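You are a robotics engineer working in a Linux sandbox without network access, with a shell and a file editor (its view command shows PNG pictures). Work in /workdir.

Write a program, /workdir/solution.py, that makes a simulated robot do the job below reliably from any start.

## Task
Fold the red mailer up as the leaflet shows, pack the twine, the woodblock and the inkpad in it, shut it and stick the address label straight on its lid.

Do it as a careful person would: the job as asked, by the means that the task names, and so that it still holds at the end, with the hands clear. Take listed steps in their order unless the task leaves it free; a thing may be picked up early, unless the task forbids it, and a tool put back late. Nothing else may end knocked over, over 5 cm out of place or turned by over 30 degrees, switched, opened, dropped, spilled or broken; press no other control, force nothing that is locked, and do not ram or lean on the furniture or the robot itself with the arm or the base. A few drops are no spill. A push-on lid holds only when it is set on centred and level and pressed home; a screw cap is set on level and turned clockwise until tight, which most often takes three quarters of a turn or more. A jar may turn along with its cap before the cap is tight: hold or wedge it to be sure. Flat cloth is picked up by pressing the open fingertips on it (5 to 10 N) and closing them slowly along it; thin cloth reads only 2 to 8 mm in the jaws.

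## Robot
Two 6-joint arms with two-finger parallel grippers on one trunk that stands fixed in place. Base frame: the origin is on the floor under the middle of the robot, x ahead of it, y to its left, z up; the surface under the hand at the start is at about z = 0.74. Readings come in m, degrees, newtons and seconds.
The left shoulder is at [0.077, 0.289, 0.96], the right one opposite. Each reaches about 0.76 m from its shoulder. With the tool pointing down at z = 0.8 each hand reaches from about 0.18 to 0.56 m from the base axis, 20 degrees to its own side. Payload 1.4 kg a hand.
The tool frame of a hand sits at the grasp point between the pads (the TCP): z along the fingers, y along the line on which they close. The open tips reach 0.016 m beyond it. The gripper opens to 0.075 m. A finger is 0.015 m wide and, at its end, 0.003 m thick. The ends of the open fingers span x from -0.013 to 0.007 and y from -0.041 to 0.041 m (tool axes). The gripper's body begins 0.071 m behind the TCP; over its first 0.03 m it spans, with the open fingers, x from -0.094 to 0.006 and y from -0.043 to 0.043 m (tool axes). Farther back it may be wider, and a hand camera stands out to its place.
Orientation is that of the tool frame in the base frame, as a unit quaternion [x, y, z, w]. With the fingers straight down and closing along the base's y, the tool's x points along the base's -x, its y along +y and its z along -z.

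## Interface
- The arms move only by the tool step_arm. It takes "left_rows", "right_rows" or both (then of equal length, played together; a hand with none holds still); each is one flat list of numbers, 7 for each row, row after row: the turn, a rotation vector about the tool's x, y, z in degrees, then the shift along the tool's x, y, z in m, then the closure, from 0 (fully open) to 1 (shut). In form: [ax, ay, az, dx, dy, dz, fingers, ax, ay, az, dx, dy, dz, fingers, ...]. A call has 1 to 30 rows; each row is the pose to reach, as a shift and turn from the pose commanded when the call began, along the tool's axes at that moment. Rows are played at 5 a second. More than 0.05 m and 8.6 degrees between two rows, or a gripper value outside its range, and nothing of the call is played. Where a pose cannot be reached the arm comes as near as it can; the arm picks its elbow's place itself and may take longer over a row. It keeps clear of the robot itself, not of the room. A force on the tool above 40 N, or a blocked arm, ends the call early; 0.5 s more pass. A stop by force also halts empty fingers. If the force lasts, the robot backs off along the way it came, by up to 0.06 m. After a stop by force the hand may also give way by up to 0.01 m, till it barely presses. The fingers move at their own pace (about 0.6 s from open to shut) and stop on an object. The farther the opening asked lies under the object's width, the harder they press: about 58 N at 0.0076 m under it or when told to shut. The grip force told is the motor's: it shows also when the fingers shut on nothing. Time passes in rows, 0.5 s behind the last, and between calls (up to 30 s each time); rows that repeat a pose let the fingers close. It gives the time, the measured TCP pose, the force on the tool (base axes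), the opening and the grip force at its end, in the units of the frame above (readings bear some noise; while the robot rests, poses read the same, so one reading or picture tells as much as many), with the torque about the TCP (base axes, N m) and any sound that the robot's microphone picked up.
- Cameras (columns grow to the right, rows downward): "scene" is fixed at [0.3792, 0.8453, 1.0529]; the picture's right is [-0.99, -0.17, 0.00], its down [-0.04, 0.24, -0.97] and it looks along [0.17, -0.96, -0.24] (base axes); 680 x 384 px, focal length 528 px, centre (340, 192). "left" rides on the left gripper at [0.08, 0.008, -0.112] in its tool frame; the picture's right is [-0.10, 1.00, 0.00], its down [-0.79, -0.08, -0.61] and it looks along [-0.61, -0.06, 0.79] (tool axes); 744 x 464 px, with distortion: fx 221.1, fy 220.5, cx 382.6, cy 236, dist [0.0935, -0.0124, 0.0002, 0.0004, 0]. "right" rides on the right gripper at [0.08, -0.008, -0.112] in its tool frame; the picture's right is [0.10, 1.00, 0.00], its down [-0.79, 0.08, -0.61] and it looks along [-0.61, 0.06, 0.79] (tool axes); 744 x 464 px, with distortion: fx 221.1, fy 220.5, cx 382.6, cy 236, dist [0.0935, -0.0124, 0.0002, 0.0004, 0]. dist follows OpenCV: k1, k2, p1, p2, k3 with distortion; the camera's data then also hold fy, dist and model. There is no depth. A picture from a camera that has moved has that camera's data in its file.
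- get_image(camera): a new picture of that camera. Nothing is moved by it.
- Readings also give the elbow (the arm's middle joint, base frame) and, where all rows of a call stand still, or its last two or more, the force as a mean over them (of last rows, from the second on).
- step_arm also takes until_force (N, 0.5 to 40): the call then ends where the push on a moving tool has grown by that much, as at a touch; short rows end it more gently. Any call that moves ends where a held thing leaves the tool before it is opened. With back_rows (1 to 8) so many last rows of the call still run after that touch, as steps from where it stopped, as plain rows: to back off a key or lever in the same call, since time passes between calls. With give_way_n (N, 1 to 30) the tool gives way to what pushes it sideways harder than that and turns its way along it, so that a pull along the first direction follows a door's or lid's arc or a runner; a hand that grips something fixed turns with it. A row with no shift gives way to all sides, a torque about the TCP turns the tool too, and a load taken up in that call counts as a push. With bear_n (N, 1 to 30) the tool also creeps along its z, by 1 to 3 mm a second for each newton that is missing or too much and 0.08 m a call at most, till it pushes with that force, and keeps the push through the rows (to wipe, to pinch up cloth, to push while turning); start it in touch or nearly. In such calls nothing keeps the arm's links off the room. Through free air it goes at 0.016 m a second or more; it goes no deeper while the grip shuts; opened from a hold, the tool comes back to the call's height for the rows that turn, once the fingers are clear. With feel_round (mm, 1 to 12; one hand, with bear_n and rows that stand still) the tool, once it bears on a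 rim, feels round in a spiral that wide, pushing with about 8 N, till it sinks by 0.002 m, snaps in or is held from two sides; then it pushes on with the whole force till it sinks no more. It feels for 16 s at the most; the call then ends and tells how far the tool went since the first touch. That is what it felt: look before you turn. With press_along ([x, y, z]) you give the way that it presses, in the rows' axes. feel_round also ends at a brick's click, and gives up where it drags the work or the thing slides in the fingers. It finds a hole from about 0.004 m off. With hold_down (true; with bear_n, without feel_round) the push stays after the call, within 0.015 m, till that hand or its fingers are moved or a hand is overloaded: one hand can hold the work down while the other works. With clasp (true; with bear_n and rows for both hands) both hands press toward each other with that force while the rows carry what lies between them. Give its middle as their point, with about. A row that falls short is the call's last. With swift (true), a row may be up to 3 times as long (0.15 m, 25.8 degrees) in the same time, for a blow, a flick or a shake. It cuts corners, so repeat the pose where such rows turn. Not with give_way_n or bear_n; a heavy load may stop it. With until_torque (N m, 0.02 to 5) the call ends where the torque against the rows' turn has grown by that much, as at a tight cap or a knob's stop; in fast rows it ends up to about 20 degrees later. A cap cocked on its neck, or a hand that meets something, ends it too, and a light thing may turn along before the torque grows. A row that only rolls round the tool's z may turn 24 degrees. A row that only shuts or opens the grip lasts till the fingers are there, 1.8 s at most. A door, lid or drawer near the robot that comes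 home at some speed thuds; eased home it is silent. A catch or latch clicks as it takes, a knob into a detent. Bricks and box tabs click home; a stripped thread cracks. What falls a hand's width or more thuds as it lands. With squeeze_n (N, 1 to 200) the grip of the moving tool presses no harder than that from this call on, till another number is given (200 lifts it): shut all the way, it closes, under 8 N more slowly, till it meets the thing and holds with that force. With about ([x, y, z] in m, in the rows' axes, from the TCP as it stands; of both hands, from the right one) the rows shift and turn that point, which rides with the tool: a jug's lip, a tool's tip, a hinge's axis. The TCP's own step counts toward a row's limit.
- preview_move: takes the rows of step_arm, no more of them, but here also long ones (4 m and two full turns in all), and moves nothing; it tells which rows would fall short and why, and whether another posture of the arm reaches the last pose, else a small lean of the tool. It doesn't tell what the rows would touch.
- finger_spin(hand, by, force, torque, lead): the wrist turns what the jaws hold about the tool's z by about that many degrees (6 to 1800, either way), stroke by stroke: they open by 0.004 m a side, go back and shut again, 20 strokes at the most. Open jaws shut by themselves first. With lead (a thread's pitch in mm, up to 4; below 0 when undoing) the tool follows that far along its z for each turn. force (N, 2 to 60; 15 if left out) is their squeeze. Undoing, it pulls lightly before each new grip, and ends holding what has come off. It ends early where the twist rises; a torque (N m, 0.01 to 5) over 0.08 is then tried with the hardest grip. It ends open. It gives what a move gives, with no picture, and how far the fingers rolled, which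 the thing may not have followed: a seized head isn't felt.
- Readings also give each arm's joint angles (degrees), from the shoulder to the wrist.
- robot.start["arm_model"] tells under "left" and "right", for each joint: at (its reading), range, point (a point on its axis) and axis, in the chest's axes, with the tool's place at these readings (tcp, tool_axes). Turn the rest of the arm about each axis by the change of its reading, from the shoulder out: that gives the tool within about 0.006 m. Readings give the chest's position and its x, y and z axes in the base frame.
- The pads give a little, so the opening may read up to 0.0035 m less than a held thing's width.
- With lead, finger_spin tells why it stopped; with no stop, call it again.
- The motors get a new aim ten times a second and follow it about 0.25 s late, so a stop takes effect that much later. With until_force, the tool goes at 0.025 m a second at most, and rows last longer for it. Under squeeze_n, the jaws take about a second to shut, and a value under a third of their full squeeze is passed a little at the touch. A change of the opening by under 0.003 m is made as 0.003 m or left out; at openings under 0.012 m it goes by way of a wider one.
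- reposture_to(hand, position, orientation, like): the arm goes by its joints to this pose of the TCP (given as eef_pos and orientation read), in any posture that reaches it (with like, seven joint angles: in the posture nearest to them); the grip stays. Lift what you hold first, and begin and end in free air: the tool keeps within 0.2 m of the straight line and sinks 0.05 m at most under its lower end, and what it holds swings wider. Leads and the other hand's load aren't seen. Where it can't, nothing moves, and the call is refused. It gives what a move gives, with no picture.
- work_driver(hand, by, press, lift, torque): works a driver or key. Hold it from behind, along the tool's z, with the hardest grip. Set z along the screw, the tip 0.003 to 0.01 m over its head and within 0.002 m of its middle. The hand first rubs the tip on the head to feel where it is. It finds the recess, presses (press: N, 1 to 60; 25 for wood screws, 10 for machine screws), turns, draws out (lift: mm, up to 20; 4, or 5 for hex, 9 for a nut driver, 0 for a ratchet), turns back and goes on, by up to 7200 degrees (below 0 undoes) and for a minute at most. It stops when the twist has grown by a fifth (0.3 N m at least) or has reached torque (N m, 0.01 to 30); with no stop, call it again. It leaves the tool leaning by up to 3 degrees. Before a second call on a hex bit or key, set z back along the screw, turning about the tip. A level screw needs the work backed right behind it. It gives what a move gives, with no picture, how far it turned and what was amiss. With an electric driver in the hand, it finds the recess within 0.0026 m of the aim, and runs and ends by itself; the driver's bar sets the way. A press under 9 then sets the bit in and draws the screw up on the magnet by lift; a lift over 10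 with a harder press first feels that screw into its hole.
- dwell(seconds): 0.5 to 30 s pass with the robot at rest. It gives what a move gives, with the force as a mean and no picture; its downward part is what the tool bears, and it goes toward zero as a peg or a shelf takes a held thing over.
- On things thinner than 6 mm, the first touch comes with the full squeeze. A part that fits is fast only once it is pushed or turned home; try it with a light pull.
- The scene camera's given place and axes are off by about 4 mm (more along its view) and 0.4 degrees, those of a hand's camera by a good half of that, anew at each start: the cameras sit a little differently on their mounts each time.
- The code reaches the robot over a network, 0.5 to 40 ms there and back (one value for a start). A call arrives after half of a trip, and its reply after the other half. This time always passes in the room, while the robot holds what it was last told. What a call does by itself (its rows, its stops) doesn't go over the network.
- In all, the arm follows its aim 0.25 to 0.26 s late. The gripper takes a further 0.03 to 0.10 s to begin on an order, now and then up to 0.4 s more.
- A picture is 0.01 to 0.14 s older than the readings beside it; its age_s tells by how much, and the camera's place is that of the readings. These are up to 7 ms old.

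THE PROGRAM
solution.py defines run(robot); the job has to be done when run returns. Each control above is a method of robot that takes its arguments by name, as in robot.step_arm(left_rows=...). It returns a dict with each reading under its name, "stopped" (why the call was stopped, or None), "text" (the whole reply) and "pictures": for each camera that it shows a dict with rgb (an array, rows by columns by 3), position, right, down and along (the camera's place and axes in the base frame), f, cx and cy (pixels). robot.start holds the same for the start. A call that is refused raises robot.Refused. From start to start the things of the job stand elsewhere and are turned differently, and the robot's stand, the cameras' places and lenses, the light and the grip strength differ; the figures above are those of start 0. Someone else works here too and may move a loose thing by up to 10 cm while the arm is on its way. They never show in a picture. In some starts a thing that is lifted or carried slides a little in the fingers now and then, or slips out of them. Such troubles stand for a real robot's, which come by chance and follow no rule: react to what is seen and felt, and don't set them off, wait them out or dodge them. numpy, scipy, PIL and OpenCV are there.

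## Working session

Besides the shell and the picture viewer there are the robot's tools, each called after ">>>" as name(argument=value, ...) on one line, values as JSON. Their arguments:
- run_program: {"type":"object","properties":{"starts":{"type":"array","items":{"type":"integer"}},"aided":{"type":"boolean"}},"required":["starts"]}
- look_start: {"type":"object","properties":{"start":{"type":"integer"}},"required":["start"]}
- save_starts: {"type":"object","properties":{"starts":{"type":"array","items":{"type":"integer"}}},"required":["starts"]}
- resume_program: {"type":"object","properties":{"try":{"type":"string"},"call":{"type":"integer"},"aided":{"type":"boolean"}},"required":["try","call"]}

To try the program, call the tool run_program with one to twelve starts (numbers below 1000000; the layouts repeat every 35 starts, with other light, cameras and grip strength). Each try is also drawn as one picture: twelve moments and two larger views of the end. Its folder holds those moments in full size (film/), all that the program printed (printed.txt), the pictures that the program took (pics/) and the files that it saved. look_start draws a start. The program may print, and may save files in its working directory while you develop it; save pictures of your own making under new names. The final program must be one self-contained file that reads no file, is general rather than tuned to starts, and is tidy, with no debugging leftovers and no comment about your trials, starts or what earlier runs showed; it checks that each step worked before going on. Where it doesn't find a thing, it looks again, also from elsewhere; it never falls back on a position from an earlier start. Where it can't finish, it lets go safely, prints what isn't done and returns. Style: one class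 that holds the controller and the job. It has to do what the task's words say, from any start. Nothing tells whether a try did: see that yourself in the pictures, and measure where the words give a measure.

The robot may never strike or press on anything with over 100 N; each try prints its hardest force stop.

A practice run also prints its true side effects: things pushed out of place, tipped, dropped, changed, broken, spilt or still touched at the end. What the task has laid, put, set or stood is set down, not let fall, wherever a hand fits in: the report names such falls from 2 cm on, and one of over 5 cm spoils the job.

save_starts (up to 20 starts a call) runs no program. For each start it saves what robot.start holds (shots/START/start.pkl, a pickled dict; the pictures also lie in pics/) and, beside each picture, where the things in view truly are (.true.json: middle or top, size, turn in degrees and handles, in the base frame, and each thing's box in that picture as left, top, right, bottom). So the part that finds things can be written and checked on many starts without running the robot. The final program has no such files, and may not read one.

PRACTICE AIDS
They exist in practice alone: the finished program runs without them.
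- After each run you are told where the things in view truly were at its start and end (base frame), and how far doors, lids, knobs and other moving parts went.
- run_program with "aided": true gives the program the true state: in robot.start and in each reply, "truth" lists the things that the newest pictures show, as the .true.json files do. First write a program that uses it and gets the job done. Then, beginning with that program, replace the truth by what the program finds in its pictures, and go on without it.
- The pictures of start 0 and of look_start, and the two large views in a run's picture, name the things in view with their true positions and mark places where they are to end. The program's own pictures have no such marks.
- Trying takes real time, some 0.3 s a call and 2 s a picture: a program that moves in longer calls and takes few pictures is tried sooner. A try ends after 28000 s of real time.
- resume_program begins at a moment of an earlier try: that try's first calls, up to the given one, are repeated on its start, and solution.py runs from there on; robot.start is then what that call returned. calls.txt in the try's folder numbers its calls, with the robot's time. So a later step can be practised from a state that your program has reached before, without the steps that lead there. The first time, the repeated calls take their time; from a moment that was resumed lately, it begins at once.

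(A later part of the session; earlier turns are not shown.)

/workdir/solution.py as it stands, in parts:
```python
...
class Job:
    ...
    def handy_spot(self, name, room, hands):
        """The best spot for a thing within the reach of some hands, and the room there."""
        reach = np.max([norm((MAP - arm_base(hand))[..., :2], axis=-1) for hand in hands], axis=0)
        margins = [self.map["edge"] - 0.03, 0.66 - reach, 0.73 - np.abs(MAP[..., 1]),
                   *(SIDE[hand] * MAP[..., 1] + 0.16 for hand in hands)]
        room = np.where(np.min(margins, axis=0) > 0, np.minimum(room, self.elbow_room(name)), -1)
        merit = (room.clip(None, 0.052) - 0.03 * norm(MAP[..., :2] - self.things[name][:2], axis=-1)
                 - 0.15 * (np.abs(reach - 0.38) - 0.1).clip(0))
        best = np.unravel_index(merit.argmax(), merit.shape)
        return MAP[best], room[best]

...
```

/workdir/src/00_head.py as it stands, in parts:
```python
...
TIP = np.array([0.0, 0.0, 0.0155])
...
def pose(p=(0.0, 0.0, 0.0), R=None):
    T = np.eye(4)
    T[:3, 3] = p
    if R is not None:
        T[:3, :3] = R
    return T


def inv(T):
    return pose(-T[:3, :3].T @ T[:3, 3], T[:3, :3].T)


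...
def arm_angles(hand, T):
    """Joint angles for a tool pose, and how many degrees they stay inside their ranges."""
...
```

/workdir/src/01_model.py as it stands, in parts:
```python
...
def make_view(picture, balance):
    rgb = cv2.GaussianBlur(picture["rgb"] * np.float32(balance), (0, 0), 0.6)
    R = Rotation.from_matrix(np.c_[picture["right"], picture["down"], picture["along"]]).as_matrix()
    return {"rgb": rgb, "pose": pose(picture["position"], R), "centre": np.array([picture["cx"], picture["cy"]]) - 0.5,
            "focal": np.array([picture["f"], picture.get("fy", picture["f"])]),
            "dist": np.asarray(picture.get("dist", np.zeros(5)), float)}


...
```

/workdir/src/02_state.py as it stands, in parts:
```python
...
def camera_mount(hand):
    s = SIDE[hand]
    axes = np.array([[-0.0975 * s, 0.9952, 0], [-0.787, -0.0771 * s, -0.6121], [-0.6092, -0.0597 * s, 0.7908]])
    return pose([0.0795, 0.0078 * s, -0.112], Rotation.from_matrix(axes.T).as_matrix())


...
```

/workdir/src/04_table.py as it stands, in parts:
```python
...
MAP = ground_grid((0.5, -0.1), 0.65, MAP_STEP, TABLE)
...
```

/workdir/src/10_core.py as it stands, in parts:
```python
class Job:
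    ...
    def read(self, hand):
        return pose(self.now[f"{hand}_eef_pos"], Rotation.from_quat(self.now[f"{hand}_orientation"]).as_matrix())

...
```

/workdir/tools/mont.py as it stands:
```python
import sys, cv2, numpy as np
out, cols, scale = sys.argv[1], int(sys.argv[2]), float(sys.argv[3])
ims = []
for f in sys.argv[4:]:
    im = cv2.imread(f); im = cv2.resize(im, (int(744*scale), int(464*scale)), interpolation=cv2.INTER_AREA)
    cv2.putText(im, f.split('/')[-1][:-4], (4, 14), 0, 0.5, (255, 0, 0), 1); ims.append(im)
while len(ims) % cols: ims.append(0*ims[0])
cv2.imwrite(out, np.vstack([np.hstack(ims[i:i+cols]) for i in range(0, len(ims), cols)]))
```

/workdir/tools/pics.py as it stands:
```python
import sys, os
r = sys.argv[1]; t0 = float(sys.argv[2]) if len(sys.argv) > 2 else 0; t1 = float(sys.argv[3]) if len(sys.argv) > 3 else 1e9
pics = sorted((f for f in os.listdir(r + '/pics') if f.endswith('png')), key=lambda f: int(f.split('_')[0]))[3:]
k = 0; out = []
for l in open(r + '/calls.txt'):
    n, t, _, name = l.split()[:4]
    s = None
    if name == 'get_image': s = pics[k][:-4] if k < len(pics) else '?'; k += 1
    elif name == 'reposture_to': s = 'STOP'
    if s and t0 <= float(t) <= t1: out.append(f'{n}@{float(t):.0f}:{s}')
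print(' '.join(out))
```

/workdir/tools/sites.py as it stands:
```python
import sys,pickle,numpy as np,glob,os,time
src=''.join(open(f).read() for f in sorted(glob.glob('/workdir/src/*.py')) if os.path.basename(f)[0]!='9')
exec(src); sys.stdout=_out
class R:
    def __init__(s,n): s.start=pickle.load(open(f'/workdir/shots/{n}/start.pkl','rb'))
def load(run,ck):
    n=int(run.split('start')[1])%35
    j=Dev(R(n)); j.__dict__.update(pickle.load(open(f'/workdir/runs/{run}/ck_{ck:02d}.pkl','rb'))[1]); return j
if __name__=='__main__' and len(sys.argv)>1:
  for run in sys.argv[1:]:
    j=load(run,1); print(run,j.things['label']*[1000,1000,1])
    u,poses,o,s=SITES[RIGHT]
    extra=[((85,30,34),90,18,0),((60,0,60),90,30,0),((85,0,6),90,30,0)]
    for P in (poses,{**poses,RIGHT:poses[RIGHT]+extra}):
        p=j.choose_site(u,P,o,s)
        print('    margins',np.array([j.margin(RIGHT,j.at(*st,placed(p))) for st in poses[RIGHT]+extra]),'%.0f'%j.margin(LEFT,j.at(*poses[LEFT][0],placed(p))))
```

View /workdir/runs/113_start593/film.png

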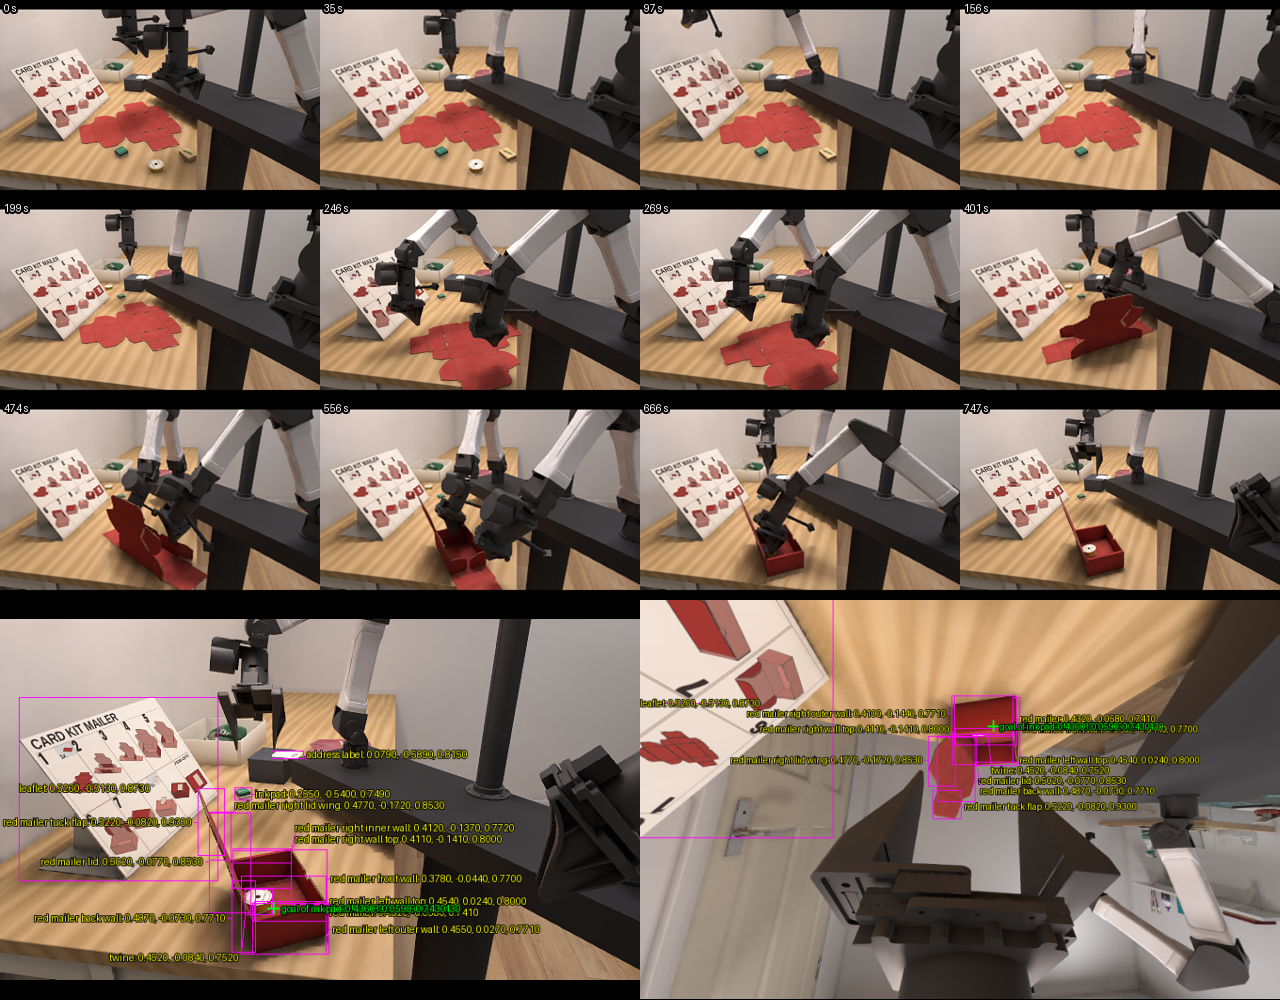

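```bash
cd /workdir; for r in 593 628; do echo == $r; python3 tools/pics.py runs/113_start$r | tr ' ' '\n' | grep -B3 -A3 STOP | tr '\n' ' '; echo; python3 tools/pics.py runs/113_start$r 590; done
```

```text
== 593
44@80:055_right 58@120:073_right 60@126:076_right 73@151:STOP 74@151:STOP 76@154:STOP 77@155:STOP 82@167:102_right 84@174:104_right 98@199:121_left -- 259@387:289_right 262@401:293_left 263@401:294_right 265@404:STOP 266@404:STOP 270@408:STOP 271@409:STOP 274@415:305_left 275@415:306_right 281@433:313_left 
377@598:415_left 378@598:416_right 379@598:417_scene 383@609:421_right 385@614:423_right 391@632:430_left 392@632:431_right 400@647:439_left 401@648:440_left 402@648:441_right 404@651:443_left 410@661:449_left 411@661:450_right 418@669:458_left 419@670:459_left 420@670:460_right 423@682:463_right 425@684:465_right 427@687:467_right 429@690:469_right 431@693:471_right 433@696:473_right 435@705:476_right 437@708:478_right 439@712:480_right 441@717:482_right 443@725:484_right 445@729:486_right 447@738:488_right
== 628
80@154:100_right 94@194:117_right 96@201:119_right 109@223:STOP 110@224:STOP 112@226:STOP 113@227:STOP 118@239:144_right 120@246:147_right 133@266:STOP 134@267:STOP 136@270:STOP 137@271:STOP 141@277:170_left 142@277:171_right 143@277:172_scene 
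350@595:391_left 351@595:392_right 371@633:414_left 372@634:415_right 373@634:416_scene 377@645:420_right 379@650:422_right 386@670:430_left 387@670:431_right 395@685:439_left 396@686:440_left 397@686:441_right 399@690:443_left 405@699:449_left 406@699:450_right 413@707:458_left 414@708:459_left 415@708:460_right 418@720:463_right 420@722:465_right 422@725:467_right 424@728:469_right 426@730:471_right 428@733:473_right 430@736:475_right 432@740:477_right 434@749:480_right 436@753:482_right 439@762:485_right 441@771:487_right 443@774:489_right 445@781:491_right
```

```bash
cd /workdir; P=runs/113_start593/pics; Q=runs/113_start628/pics; ls $P | sed -n 1,400p | grep png | tr '\n' ' ' | cut -c1-900; python3 tools/mont.py /tmp/m.png 3 0.8 $P/{421,463,465,467,469,471}_right.png $Q/{420,463,465}_right.png; sed -n 60,80p runs/113_start593/calls.txt
```

```text
000_left.png 000_right.png 000_scene.png 004_left.png 005_right.png 006_scene.png 008_left.png 011_left.png 013_left.png 015_left.png 018_left.png 020_left.png 023_left.png 025_left.png 029_right.png 031_right.png 034_right.png 036_right.png 038_right.png 041_right.png 043_right.png 046_right.png 053_right.png 055_right.png 073_right.png 076_right.png 102_right.png 104_right.png 121_left.png 122_right.png 123_scene.png 124_left.png 125_right.png 126_scene.png 132_left.png 133_right.png 134_scene.png 135_left.png 136_right.png 137_scene.png 142_left.png 143_right.png 144_scene.png 145_left.png 146_right.png 147_scene.png 152_left.png 153_right.png 154_scene.png 155_left.png 156_right.png 157_scene.png 162_left.png 163_right.png 164_scene.png 165_left.png 166_right.png 167_scene.png 172_left.png 173_right.png 174_scene.png 175_left.png 176_right.png 177_scene.png 182_left.png 183_right.png
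60 126.4 s get_image
61 128.3 s step_arm
62 129.0 s step_arm
63 130.4 s step_arm
64 131.3 s step_arm
65 139.3 s step_arm
66 145.5 s step_arm
67 146.2 s step_arm
68 146.9 s step_arm
69 147.7 s step_arm
70 148.4 s step_arm
71 149.1 s step_arm
72 150.0 s step_arm
73 150.7 s reposture_to
74 151.4 s reposture_to
75 153.1 s step_arm
76 153.8 s reposture_to
77 154.6 s reposture_to
78 156.3 s step_arm
79 157.2 s step_arm
80 165.5 s step_arm
```

View /tmp/m.png

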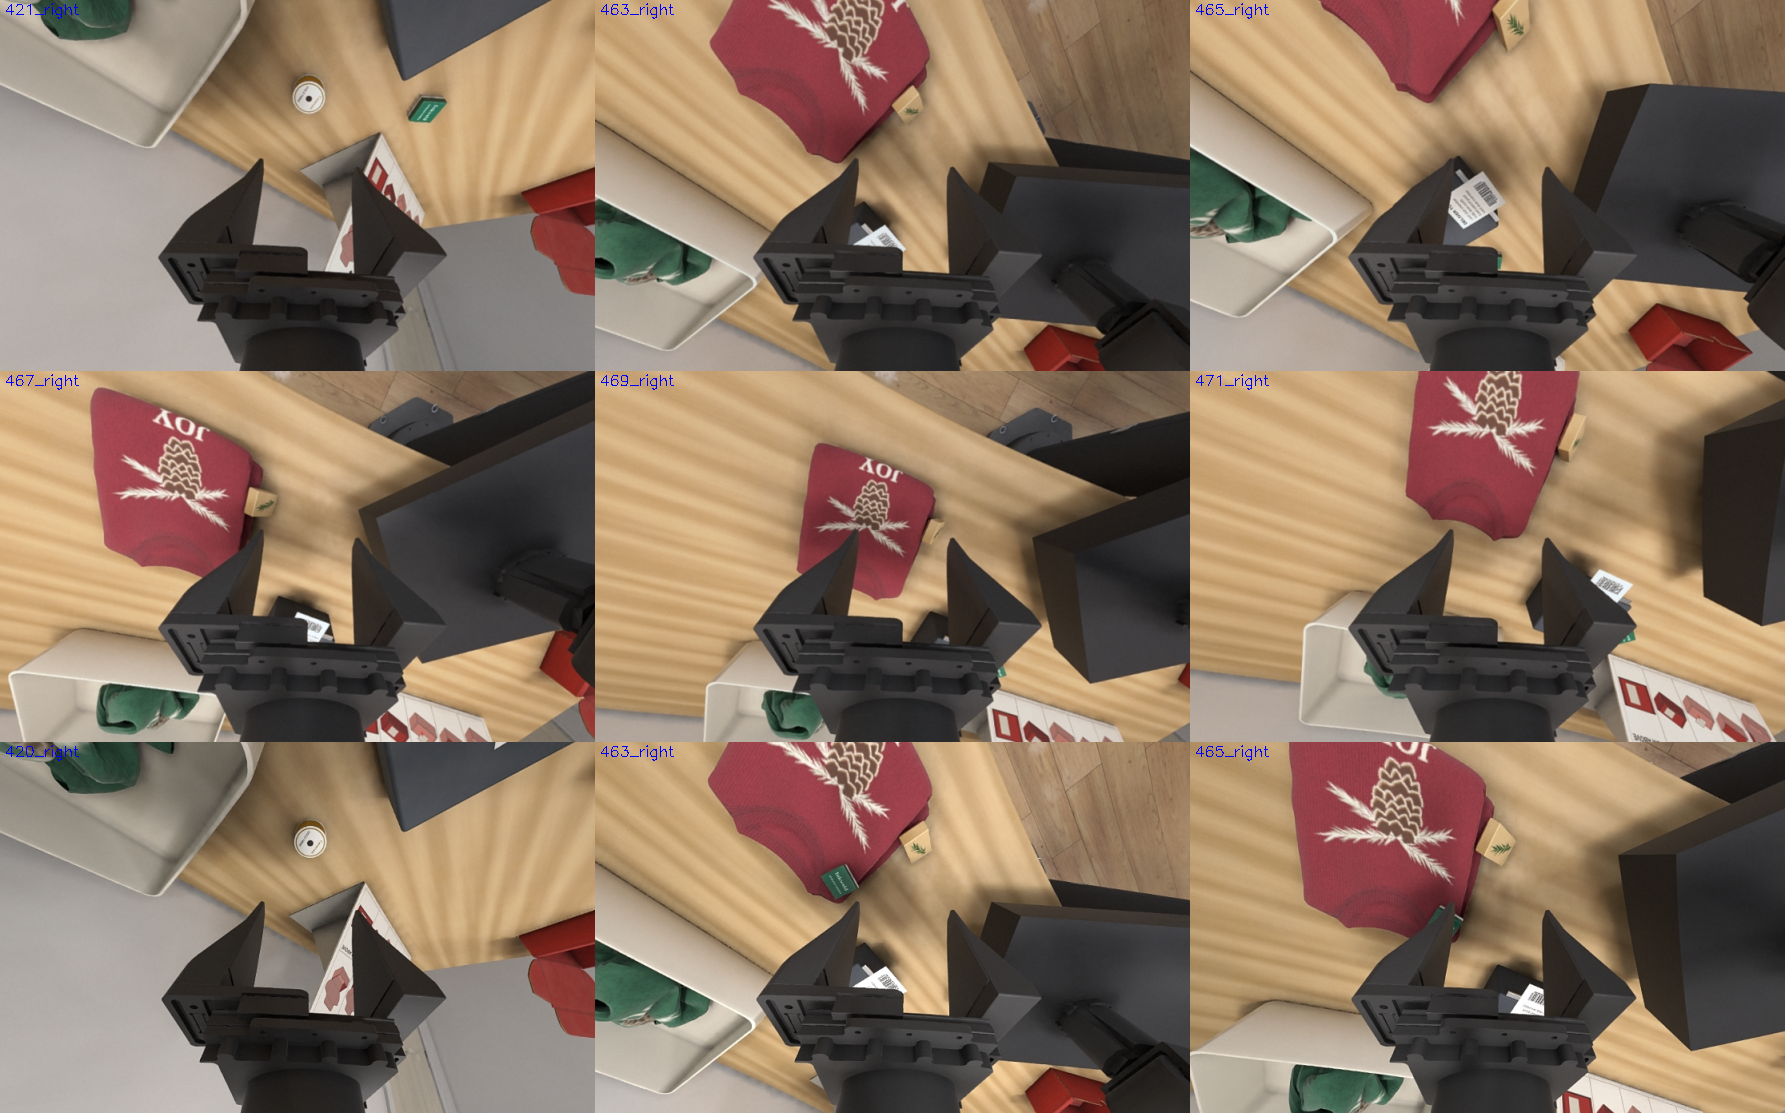

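```bash
cd /workdir; python3 - <<'E'
import sys; sys.path.insert(0,'tools'); from ed import *
sub('25_goods',('''0.66 - reach, 0.73 - np.abs(MAP[..., 1]),
''','''0.66 - reach, MAP[..., 0] - 0.225, 0.73 - np.abs(MAP[..., 1]),
'''))
E
python3 tools/pics.py runs/113_start573 560; sed -n 1,130p src/50_shut.py
```

```text
366@563:406_left 367@563:407_right 374@575:415_left 375@575:416_left 376@575:417_right 379@580:420_left 380@581:421_left 381@581:422_right 384@589:425_left 390@599:432_left 391@599:433_right 398@608:440_left 399@609:441_left 400@609:442_right 403@619:445_left 404@619:446_right 409@632:452_left 410@632:453_right 417@641:460_left 418@641:461_right 424@649:467_left 425@649:468_right 431@659:474_left 432@659:475_right

    # ------------------------------------------------------------------ shutting

    def on_lid(self, lid, x=56, y=0):
        """Fingertips that come from the side to a point on the lid."""
        return self.at([x, y, 71], *((180, 60) if self.mirror > 0 else (0, -60)), 0, lid)

    def at_wing(self, angle, radius, gap, lid, off=4):
        """Fingertips with a gap (mm), of which the front one is behind a wing that is folded by an angle."""
        c, s = cos_sin(angle)
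        return self.on_lid(lid, 77 + radius * c + off * s, -radius * s + off * c + gap / 2)

    def at_tuck(self, angle, radius, lid, off=3):
        """Fingertips behind the tuck flap that is folded by an angle. They roll along with it."""
        c, s = cos_sin(angle)
        point = self.at([0, -radius * s + off * c, 110 + radius * c + off * s], frame=lid)[:3, 3]
        return pose(point, self.at([0, 0, 0], 180, 25, np.interp(angle, (0, 114), (15, -40)))[:3, :3])

    def push_flap(self, hand, pushes):
        """Push on a flap (fingertip pose, gap, force) while the other hand holds the lid against it."""
        holder = OTHER[hand]
        calm = self.aim(holder)
        self.play({hand: [(self.pushing(hand, tip, force), gap) for tip, gap, force in pushes],
                   holder: [self.pushing(holder, calm, -0.8 * force, tip[:3, 3]) for tip, _, force in pushes]},
                  speed=0.07, in_step=True)
        return calm

    def fold_wing(self, hand):
        """Fold a wing flat onto the lid and pinch it there, so that it later springs back to just past square."""
        self.mirror, name = -SIDE[hand], f"{hand} wing"
        for force in (3.5, 5, 6):
            self.go(hand, self.at_wing(0, 41, 0, self.lid(), 22))
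            self.recheck((name, -10, 120))
            lid = self.lid()
            calm = self.push_flap(hand, [(self.at_wing(angle, radius, gap, lid), gap / 1000,
                                          -force * lid[:3, :2] @ (cos_sin(90 - angle) * [self.mirror, 1]))
                                         for angle, radius, gap in WING_STROKE])
            self.say('folded', hands=HANDS)  # dev
            self.play({hand: [(self.on_lid(lid), 0.012), None], OTHER[hand]: [calm]}, speed=0.05)
            self.fingers(hand, 0)
            self.say('pinch', hands=[hand])  # dev
            if 0.003 < self.now[f"{hand}_finger_gap"] < 0.007:
                self.expect(name, 172, 2)
                return
            self.let_go(hand, 0.03, 0.09)
        raise Trouble(f"the {name} would not fold")

    def fold_wings(self):
        """Fold both wings and, holding the lid by the left one, lower it until the box takes the right one in."""
        self.mirror = 1
        self.park(LEFT)
        turn = self.on_lid(self.lid(-9))[:3, :3]
        self.grip_card(RIGHT, lambda: pose(self.on_lid(self.lid())[:3, 3], turn), 0.055, 0.085)
        self.things = {"label": self.things["label"]}
        self.shift(RIGHT, "lid", self.on_lid(self.lid(6)))
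        self.move(RIGHT, self.pushing(RIGHT, self.on_lid(self.lid(8)), -4 * UP), None)
        self.expect("lid", 6, 3)
        self.fold_wing(LEFT)
        grip = self.on_lid(pose())
        self.let_go(RIGHT, 0.04, 0.09)
        self.move(LEFT, self.pushing(LEFT, self.lid() @ grip, -4 * UP))
        for seconds in (6, 15):
            self.fold_wing(RIGHT)
            self.wait(seconds)
            self.let_go(RIGHT, 0.014, 0.07)
            self.expect("right wing", 100, 5)
            self.recheck(("right wing", 40, 125))
            if self.angles()["right wing"] > 88:
                break
        self.move(LEFT, *[self.pushing(LEFT, self.lid(angle) @ grip, -4 * UP) for angle in (20, 32, 44, 55)],
                  speed=0.06)
        self.say('lowered', hands=[LEFT])  # dev

    def lead_tuck(self, further):
        """Fold the tuck flap and lower the lid while a finger holds the flap in. Returns whether it went in."""
        self.expect("lid", 53, 4)
        self.go(RIGHT, self.at_tuck(0, 44, self.lid(), 22))
        self.recheck(mm=4)
        lid = self.lid()
        grip = inv(lid) @ self.tip(LEFT)
        self.note('grip', 1000 * grip[:3, 3], turn_of(inv(pose(R=hand_axes(180, -60))) @ grip))  # dev

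        def held():
            return self.tip(LEFT) @ inv(grip)

        def lower(angle, tuck):
            goal = held() @ pose(R=rot("x", angle))
            self.play({LEFT: [goal @ inv(held()) @ self.aim(LEFT)],
                       RIGHT: [self.ahead(RIGHT, self.at_tuck(tuck, 31, goal))]},
                      speed=0.04)
            self.say('lower', hands=HANDS)  # dev

        calm = self.push_flap(RIGHT, [(self.at_tuck(angle, radius, lid), 0, -force * lid[:3, 1:3] @ cos_sin(angle))
                                      for angle, radius, force in TUCK_STROKE])
        self.wait(2)
        self.say('over', hands=HANDS)  # dev
        self.play({LEFT: [calm], RIGHT: [self.at_tuck(124 + further, 32, lid)]}, speed=0.06)
        self.move(RIGHT, self.ahead(RIGHT, self.at_tuck(124 + further, 32, held())))
        self.say('tuck', hands=HANDS)  # dev
        height = self.tip(LEFT)[2, 3]
        lower(9, 122 + further)
        lower(6, 116 + further / 2)
        sunk = self.tip(LEFT)[2, 3] < height - 0.012
        if sunk:
            lower(5, 114)
        self.move(RIGHT, *[pose(self.way([0, -0.025, z])) @ self.tip(RIGHT) for z in (0.015, 0.05)])
        self.say('off')  # dev
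        self.expect("lid", 72 if sunk else 62, 3)
        self.expect("tuck", 100, 4)
        return sunk and not self.looks_rather(self.look_at_lid(), {"tuck": 65})

    def look_at_lid(self):
        self.go(RIGHT, self.at([105, -25, 110], 90, 20, 20))
        return self.recheck(mm=6)

    def tuck_in(self):
        """Lead the tuck flap in, draw the left fingers out from under the lid and press the lid down."""
        ajar = self.aim(LEFT)
        for further in (2, 8, 14, 14):
            if self.lead_tuck(further):
                break
            self.move(LEFT, raised(ajar, 0.003), speed=0.04)
            self.expect("tuck", 68, 5)
        else:
            raise Trouble("the tuck flap would not go in")
        for _ in range(3):
            self.move(RIGHT, self.at([88, -10, 72], 90, 20, 20))
            self.press(RIGHT, self.at([85, -10, 60], 90, 20, 20))
            self.say('wall', hands=HANDS)  # dev
            self.move(LEFT, (self.tip(LEFT), 0.012), None, self.tip(LEFT) @ pose([0, 0, -0.06]), speed=0.06)
```

```bash
cd /workdir; P=runs/113_start573/pics; python3 tools/mont.py /tmp/m.png 4 0.62 $P/{445_left,446_right,452_left,453_right,460_left,461_right,467_left,468_right,474_left,475_right}.png runs/113_start573/film/*{10,11}*.png; ls runs/113_start573/film; grep -n "def shift" -A28 src/30_fold.py;  grep -n "def recheck" -A22 src/30_fold.py; grep -n "def grip_card" -A25 src/30_fold.py
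```

```text
00_0s.png
01_37s.png
02_89s.png
03_118s.png
04_151s.png
05_174s.png
06_227s.png
07_319s.png
08_450s.png
09_502s.png
10_599s.png
11_678s.png
218:    def shift(self, hand, site, held):
219-        """Slide the mailer to a site by a panel that a hand holds at a given pose."""
220-        if not self.lies_at(self.sites[site]):
221-            first, last = self.box(), placed(self.sites[site], TABLE + CARD / 2)
222-            self.move(hand, *[blend(first, last, t) @ inv(first) @ held for t in np.linspace(0, 1, 9)], None, speed=0.1)
223-            self.box_moved(6, 4, self.sites[site])
224-
225-    def leave_box(self, site):
226-        """Slide the box to a site by its right wall, which the right hand holds, and let go of it there."""
227-        self.park(LEFT)
228-        self.shift(RIGHT, site, self.at([85, 0, 24], 90, 30))
229-        self.let_go(RIGHT, 0.025, 0.07)
230-        self.look(*HANDS, "scene")
231-        self.park(RIGHT)
232-
233-    def stand_by(self, hand):
234-        """Put a hand where its camera sees its side of the mailer."""
235-        self.go(hand, self.at([150, -20, 110], 135, 25, 15))
236-
237-    def fold_ear(self, hand, wall):
238-        """Sweep an ear in, far past square so that it springs back to square."""
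239-        name, way = f"{hand} {wall} ear", 1 if wall == "back" else -1
240-        for further in (0, 3, 6, 6):
241-            if self.angles()[name] > 84:
242-                return
243-            stations = [self.pushing(hand, self.at([x, y + way * further * (angle > 150), z], *turn),
244-                                     self.way([*-cos_sin(way * (90 - angle)), 0]) * (1 + angle / 80))
245-                        for angle, (x, y, z), *turn in EAR_STROKES[wall]]
246-            self.go(hand, stations[0])
41:    def recheck(self, *scan, mm=3):
42-        """Look again with both hands' cameras, as the mailer may have shifted."""
43-        self.box_moved(mm, mm / 2)
44-        return self.look(scan=scan)
45-
46-    def looks_rather(self, views, *states):
47-        """Whether pictures fit any of some other states of the creases clearly better than the estimate."""
48-        scores = [sum(overlap(view, panel_frames(self.box(), {**self.angles(), **state})) for view in views)
49-                  for state in ({}, *states)]
50-        self.note('rather', np.array(scores) - scores[0])  # dev
51-        return max(scores) > scores[0] + 50
52-
53-    def hold_down(self, hand, *station):
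54-        """Bear on the card hard enough for the other hand to work on it."""
55-        self.go(hand, raised(self.at(*station), 0.03))
56-        self.recheck()
57-        self.press(hand, self.at(*station), 22)
58-        self.recheck(mm=1.5)
59-
60-    def slip_under(self, hand, x, edge, tilt, height):
61-        """Pass the lower of the open fingers under an edge that is raised to a height. Gives that finger's offset."""
62-        way, z = np.sign(edge), np.clip(height / 2, 3, 7)
63-        lower = pose([0, -0.014 * way, 0])
195:    def grip_card(self, hand, where, gap, back):
196-        """Close the fingers on a panel. where: gives the fingertips' pose from the present estimate."""
197-        for _ in range(3):
198-            self.go(hand, where() @ pose([0, 0, -back]), gap)
199-            self.recheck()
200-            self.move(hand, where() @ pose([0, 0, -0.8 * back]), where(), speed=0.1)
201-            self.fingers(hand, 0)
202-            self.say('grip', hands=[hand])  # dev
203-            if self.now[f"{hand}_finger_gap"] > 0.001:
204-                return
205-            self.let_go(hand, gap, back)
206-        raise Trouble(f"the {hand} hand could not get hold of the mailer")
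207-
208-    def grip_front(self, hand):
209-        def where():
210-            c, s = cos_sin(self.angles()["front"])
211-            return self.at([-50, -56.5 - 35 * c, 25 * s], 0, 27, -2)
212-
213-        self.grip_card(hand, where, 0.034, 0.052)
214-
215-    def grip_side(self, hand):
216-        self.grip_card(hand, lambda: self.at([85, 0, 22], 90, 30), 0.03, 0.06)
217-
218-    def shift(self, hand, site, held):
219-        """Slide the mailer to a site by a panel that a hand holds at a given pose."""
220-        if not self.lies_at(self.sites[site]):
```

View /tmp/m.png

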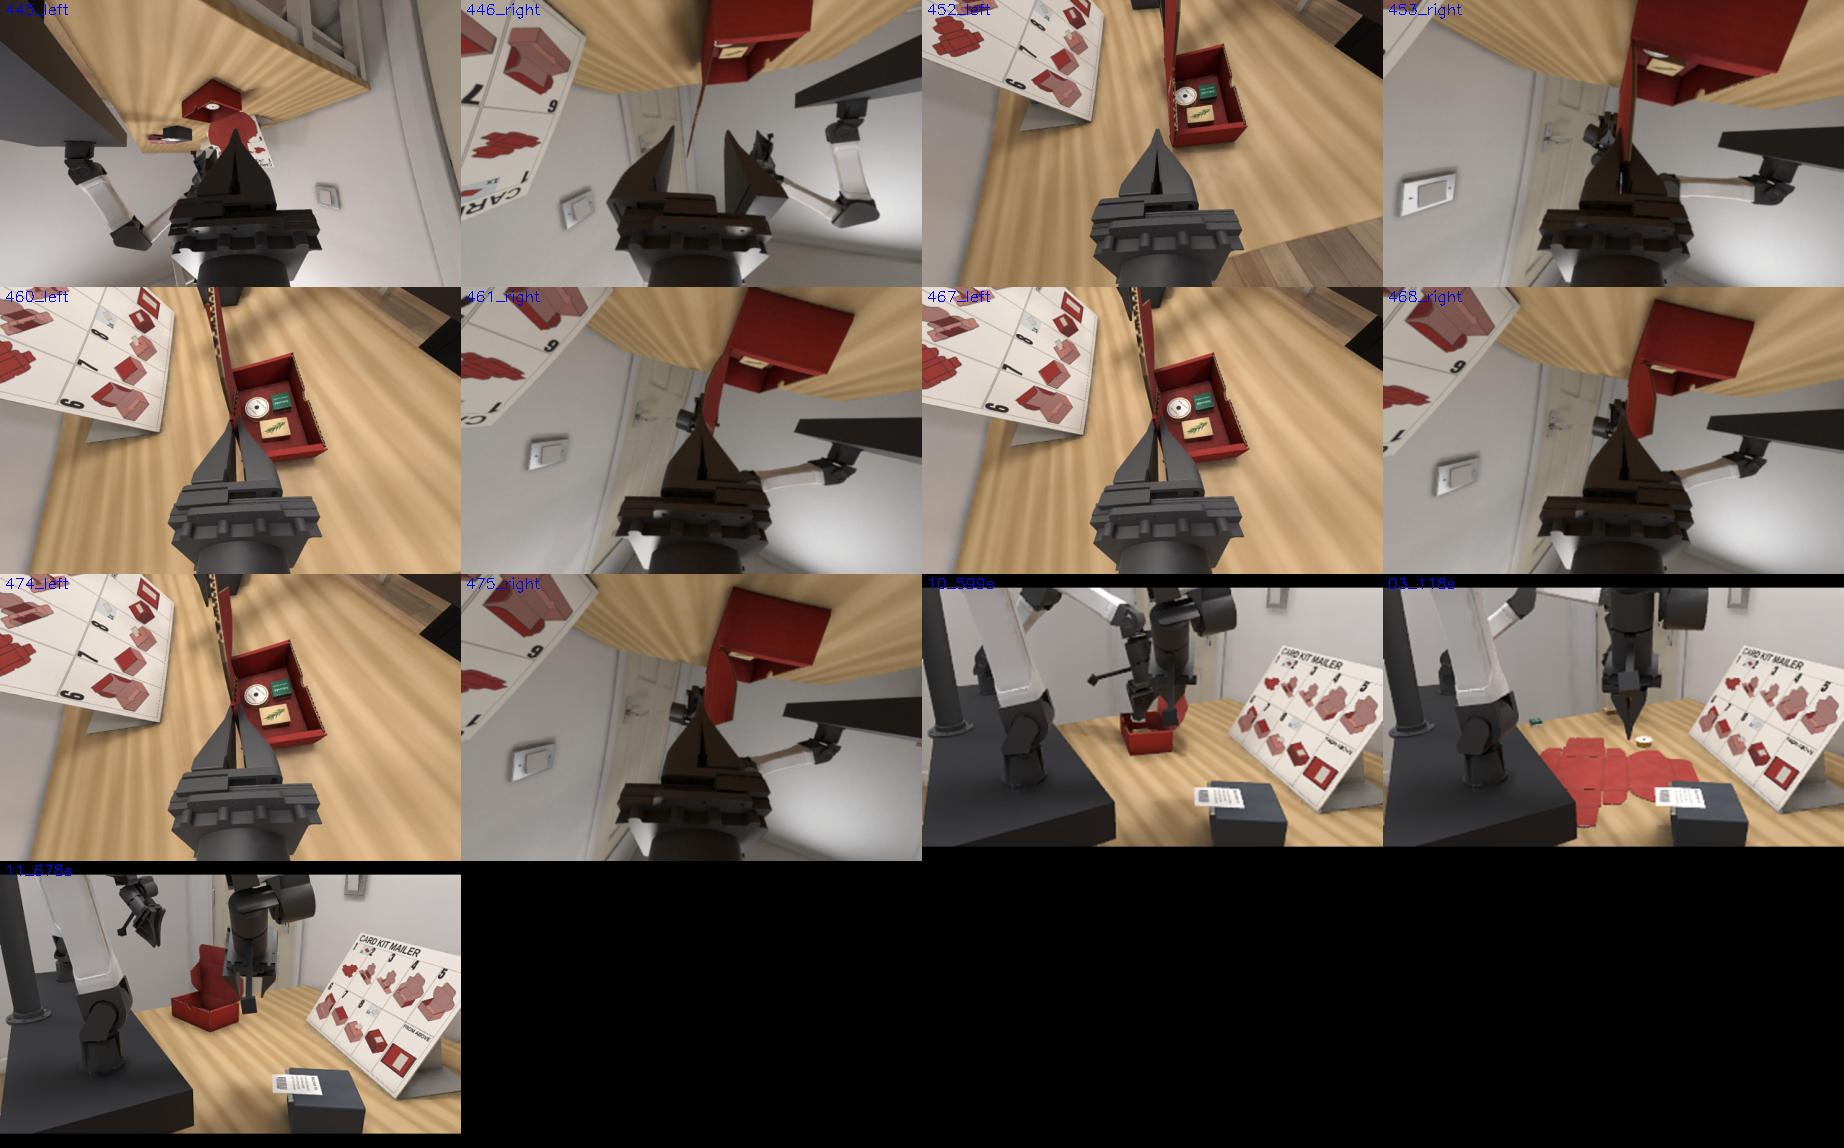

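```bash
cd /workdir; python3 - <<'E'
import cv2,numpy as np,json
P='runs/113_start573/pics/'
Q='runs/113_start588/pics/'
rows=[]
rows.append(np.hstack([cv2.resize(cv2.imread(P+n+'.png')[20:320,280:600],None,fx=2,fy=2) for n in ('461_right','468_right','475_right')]))
rows.append(np.hstack([cv2.resize(cv2.imread(P+n+'.png')[0:300,260:580],None,fx=2,fy=2) for n in ('460_left','467_left','474_left')]))
cv2.imwrite('/tmp/m.png',np.vstack(rows))
import sys; sys.argv=sys.argv[:1]
exec(open('/workdir/tools/sites.py').read())
for n in '445_left,446_right,452_left,453_right,460_left,461_right,467_left,468_right,474_left,475_right'.split(','):
    d=json.load(open(P+n+'.json')); d['rgb']=cv2.imread(P+n+'.png'); v=make_view(d,1); cam=n.split('_')[1]
    T=v['pose']@inv(camera_mount(cam)); print(n,1000*(T@pose(TIP))[:3,3],100*T[:3,2],100*T[:3,1],*arm_angles(cam,T))
E
sed -n 400,440p runs/113_start573/calls.txt | tr '\n' ';'
```

```text
445_left [337 305 949] [46 -58 -67] [81 58 6] [-22 -14 127 50 45 -71] 38.033398731636325
446_right [475 -153 910] [16 86 -49] [-96 25 12] [2 26 99 35 31 -59] 29.340709356778646
452_left [520 93 879] [-13 -87 -48] [-96 24 -17] [3 67 51 72 29 68] 16.451339894564114
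453_right [458 -70 874] [30 82 -48] [-95 25 -18] [17 19 124 -11 45 -44] 43.40986369062701
460_left [483 37 879] [-13 -87 -48] [-95 25 -20] [11 55 74 47 28 81] 26.45845663918437
461_right [473 -138 890] [34 83 -45] [-94 26 -23] [5 17 123 -3 37 -56] 35.452557092895006
467_left [483 35 879] [-13 -87 -47] [-94 25 -21] [11 55 75 46 28 81] 25.987423073295005
468_right [476 -138 877] [25 84 -48] [-97 20 -16] [5 22 116 8 35 -61] 33.40109505714658
474_left [483 35 878] [-13 -87 -47] [-94 26 -21] [11 55 74 46 28 81] 26.100971914450504
475_right [475 -141 877] [25 84 -48] [-97 19 -17] [4 22 116 9 35 -63] 32.90843070470424
400 609.0 s get_image;401 616.2 s step_arm;402 619.2 s step_arm;403 619.2 s get_image;404 619.2 s get_image;405 621.4 s step_arm;406 623.0 s step_arm;407 624.1 s step_arm;408 631.5 s step_arm;409 631.5 s get_image;410 631.5 s get_image;411 635.0 s step_arm;412 635.9 s step_arm;413 637.0 s step_arm;414 638.7 s step_arm;415 639.4 s step_arm;416 640.6 s step_arm;417 640.6 s get_image;418 640.6 s get_image;419 644.1 s step_arm;420 645.1 s step_arm;421 646.4 s step_arm;422 648.1 s step_arm;423 649.2 s step_arm;424 649.2 s get_image;425 649.3 s get_image;426 653.4 s step_arm;427 654.5 s step_arm;428 655.8 s step_arm;429 657.5 s step_arm;430 658.6 s step_arm;431 658.7 s get_image;432 658.7 s get_image;433 662.5 s step_arm;434 663.6 s step_arm;435 664.9 s step_arm;436 666.6 s step_arm;437 668.5 s step_arm;438 674.1 s step_arm;439 675.4 s step_arm;440 677.5 s step_arm;
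```

View /tmp/m.png

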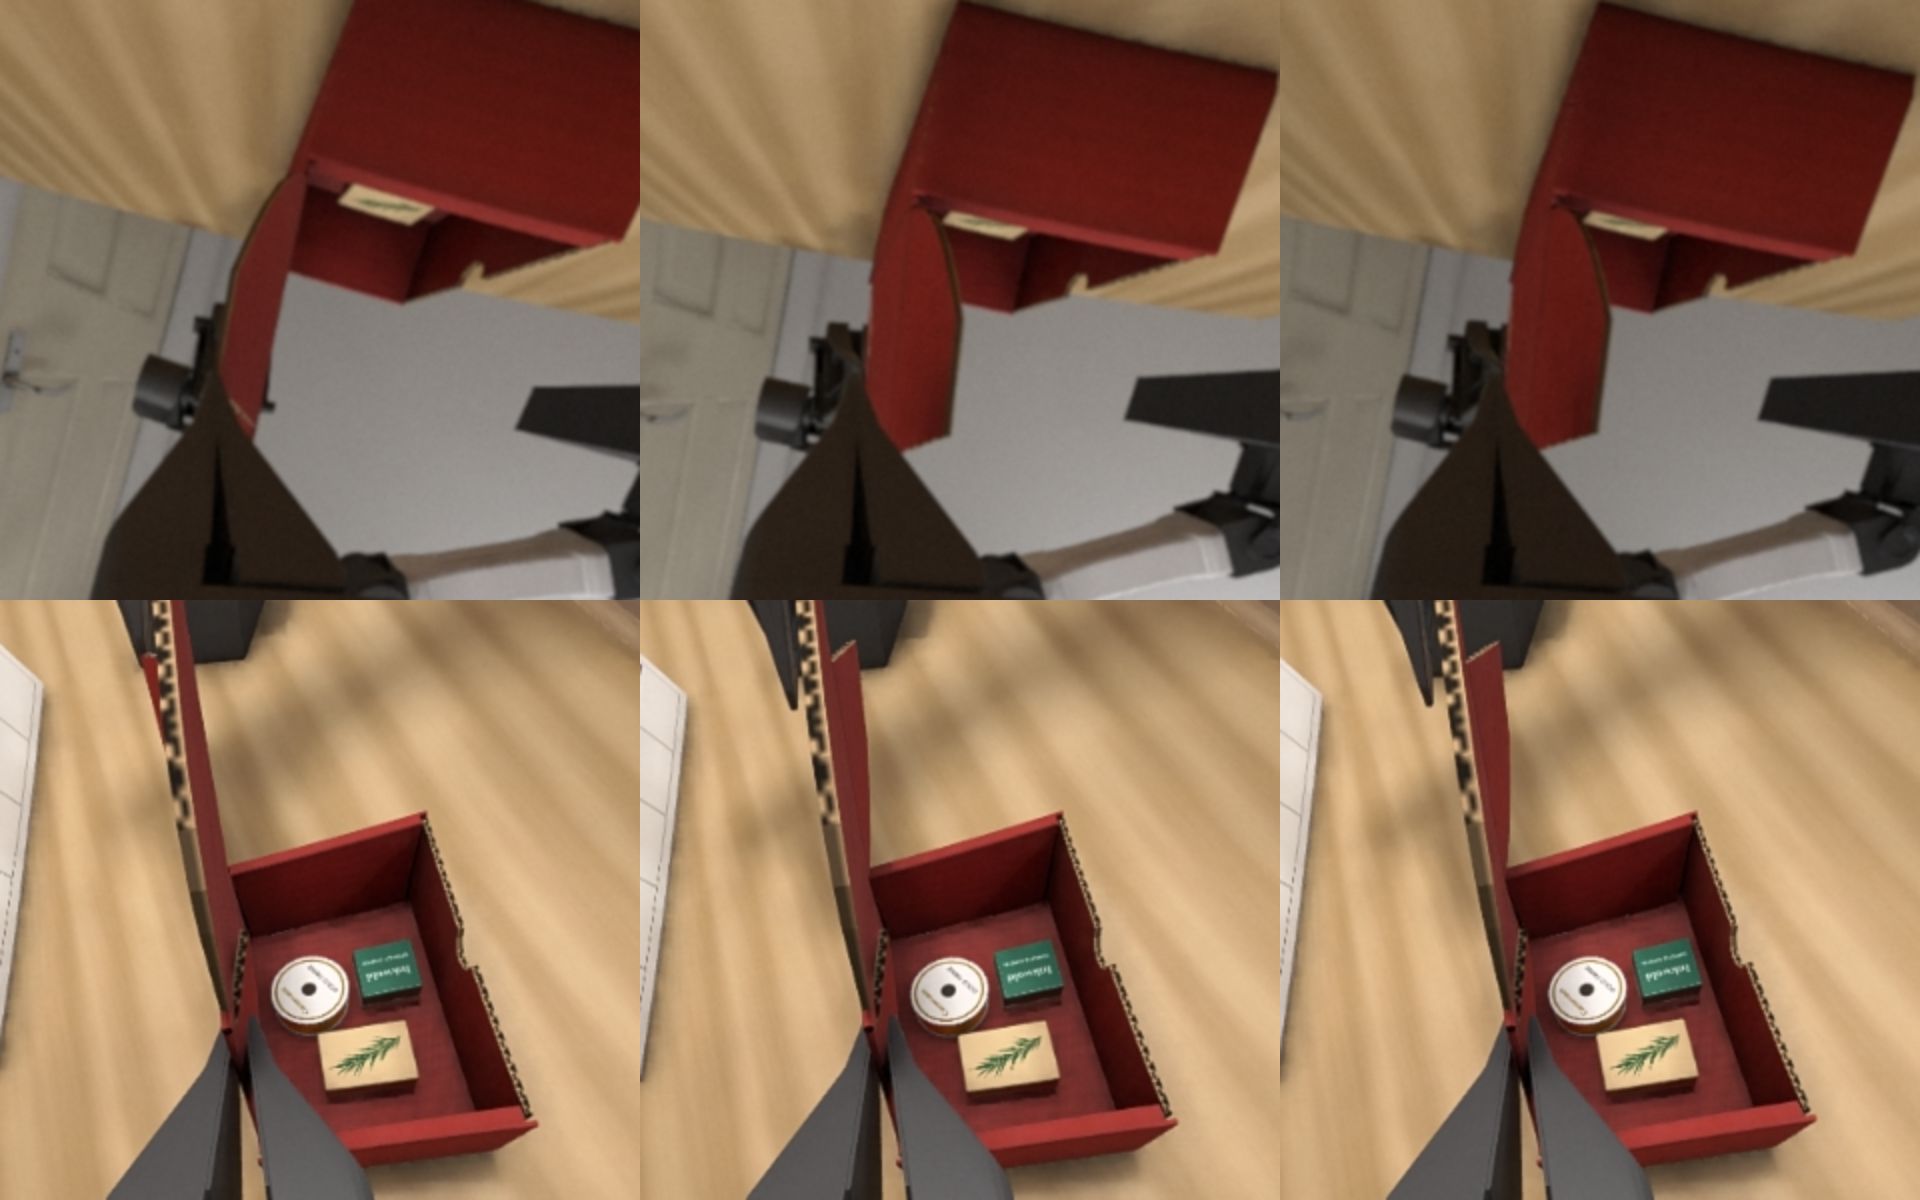

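```bash
cd /workdir; cat src/02_state.py; for r in 588 594 580; do python3 tools/pics.py runs/113_start$r 600 | cut -c1-900; done
```

```text
# The estimate: errors of each arm, of the scene camera, the mailer's pose and its creases (degrees and mm).
# An arm has joint offsets, camera turn and shift, base turn and shift, shoulder length and joint sag.
ARM_SPREAD = np.r_[[1, 1, 1, 3, 3, 3], [0.25] * 3, [2.5] * 3, [0.4, 0.6, 0.01], [9, 4, 4], [2], [0.05, 0.1, 0.2]]
ARM_USUAL = np.r_[[0] * 12, [0, -0.8, 0], [0] * 4, [0.05, 0.05, 0.42]]
PART = {"left": slice(0, 22), "right": slice(22, 44), "scene": slice(44, 50), "box": slice(50, 56)}
CREASE_AT = {name: 56 + i for i, name in enumerate(CREASES)}
LINK_MASS = np.array([1.3, 0.9, 0.45, 0.4, 0.7])


def camera_mount(hand):
    s = SIDE[hand]
    axes = np.array([[-0.0975 * s, 0.9952, 0], [-0.787, -0.0771 * s, -0.6121], [-0.6092, -0.0597 * s, 0.7908]])
    return pose([0.0795, 0.0078 * s, -0.112], Rotation.from_matrix(axes.T).as_matrix())


def true_tool(hand, errors, q):
    """Where the tool really is when the motors read the angles q."""
    points, axes, T = arm_chain(hand, q)
    centres = np.r_[(points[1:5] + points[2:6]) / 2, [apply(T, [-HAND_OFF, 0, -0.09])]]
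    q = q + errors[:6]
    for j in (1, 2, 3):
        lever = LINK_MASS[j - 1:] @ (centres[j - 1:] - points[j])
        q[j] += errors[18 + j] * 9.81 * (lever[0] * axes[j, 1] - lever[1] * axes[j, 0])
    shift = (errors[15:18] + errors[18] * unit(points[1] - points[0])) / 1000
    return pose(points[0] + shift, turned(errors[12:15])) @ pose(-points[0]) @ arm_chain(hand, q)[2]


class Trouble(Exception):
    """A step of the job could not be done."""


398@605:441_left 399@605:442_left 400@605:443_right 403@615:446_left 404@616:447_right 409@627:452_left 410@627:453_right 417@636:461_left 418@636:462_right 424@650:468_left 425@651:469_right 428@657:472_left 429@657:473_right 439@674:484_left 440@674:485_right 447@682:492_left 448@682:493_right 453@692:498_left 454@693:499_right 457@704:503_right 462@716:508_left 463@716:509_right 464@717:510_scene 469@723:515_left 470@723:516_right 471@723:517_scene 476@738:522_right 482@748:528_left 483@748:529_right 486@752:532_left 487@752:533_right 492@765:539_left 493@765:540_right 506@793:553_left 507@793:554_left 508@793:555_right
391@600:435_left 392@600:436_right 399@609:443_left 400@609:444_right 406@624:450_left 407@624:451_right 410@631:455_left 411@631:456_right 421@648:466_left 422@648:467_right 429@656:474_left 430@656:475_right 435@667:481_left 436@667:482_right 439@678:485_right 444@693:490_left 445@693:491_right 446@693:492_scene 451@707:497_right 458@724:504_left 459@724:505_right 462@729:508_left 463@729:509_right 468@741:515_left 469@741:516_right 482@769:529_left 483@769:530_left 484@769:531_right
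394@600:438_left 395@601:439_left 396@601:440_right 399@611:443_left 400@612:444_right 406@627:451_left 407@628:452_right 414@637:459_left 415@637:460_right 421@646:466_left 422@646:467_right 428@661:474_left 429@661:475_right 432@668:478_left 433@668:479_right 443@684:489_left 444@684:490_right 451@693:497_left 452@693:498_right 457@703:504_left 458@703:505_right 461@716:508_right 466@730:513_right 471@743:519_right 476@758:524_left 477@758:525_right 478@758:526_scene 483@765:531_left 484@765:532_right 485@765:533_scene 490@772:538_left 491@772:539_right 492@772:540_scene 497@779:545_left 498@779:546_right 499@779:547_scene 504@796:552_right 510@808:558_left 511@808:559_right 514@813:562_left 515@813:563_right 520@825:569_left 521@825:570_right 535@855:584_left 536@855:585_left 537@855:586_right
```

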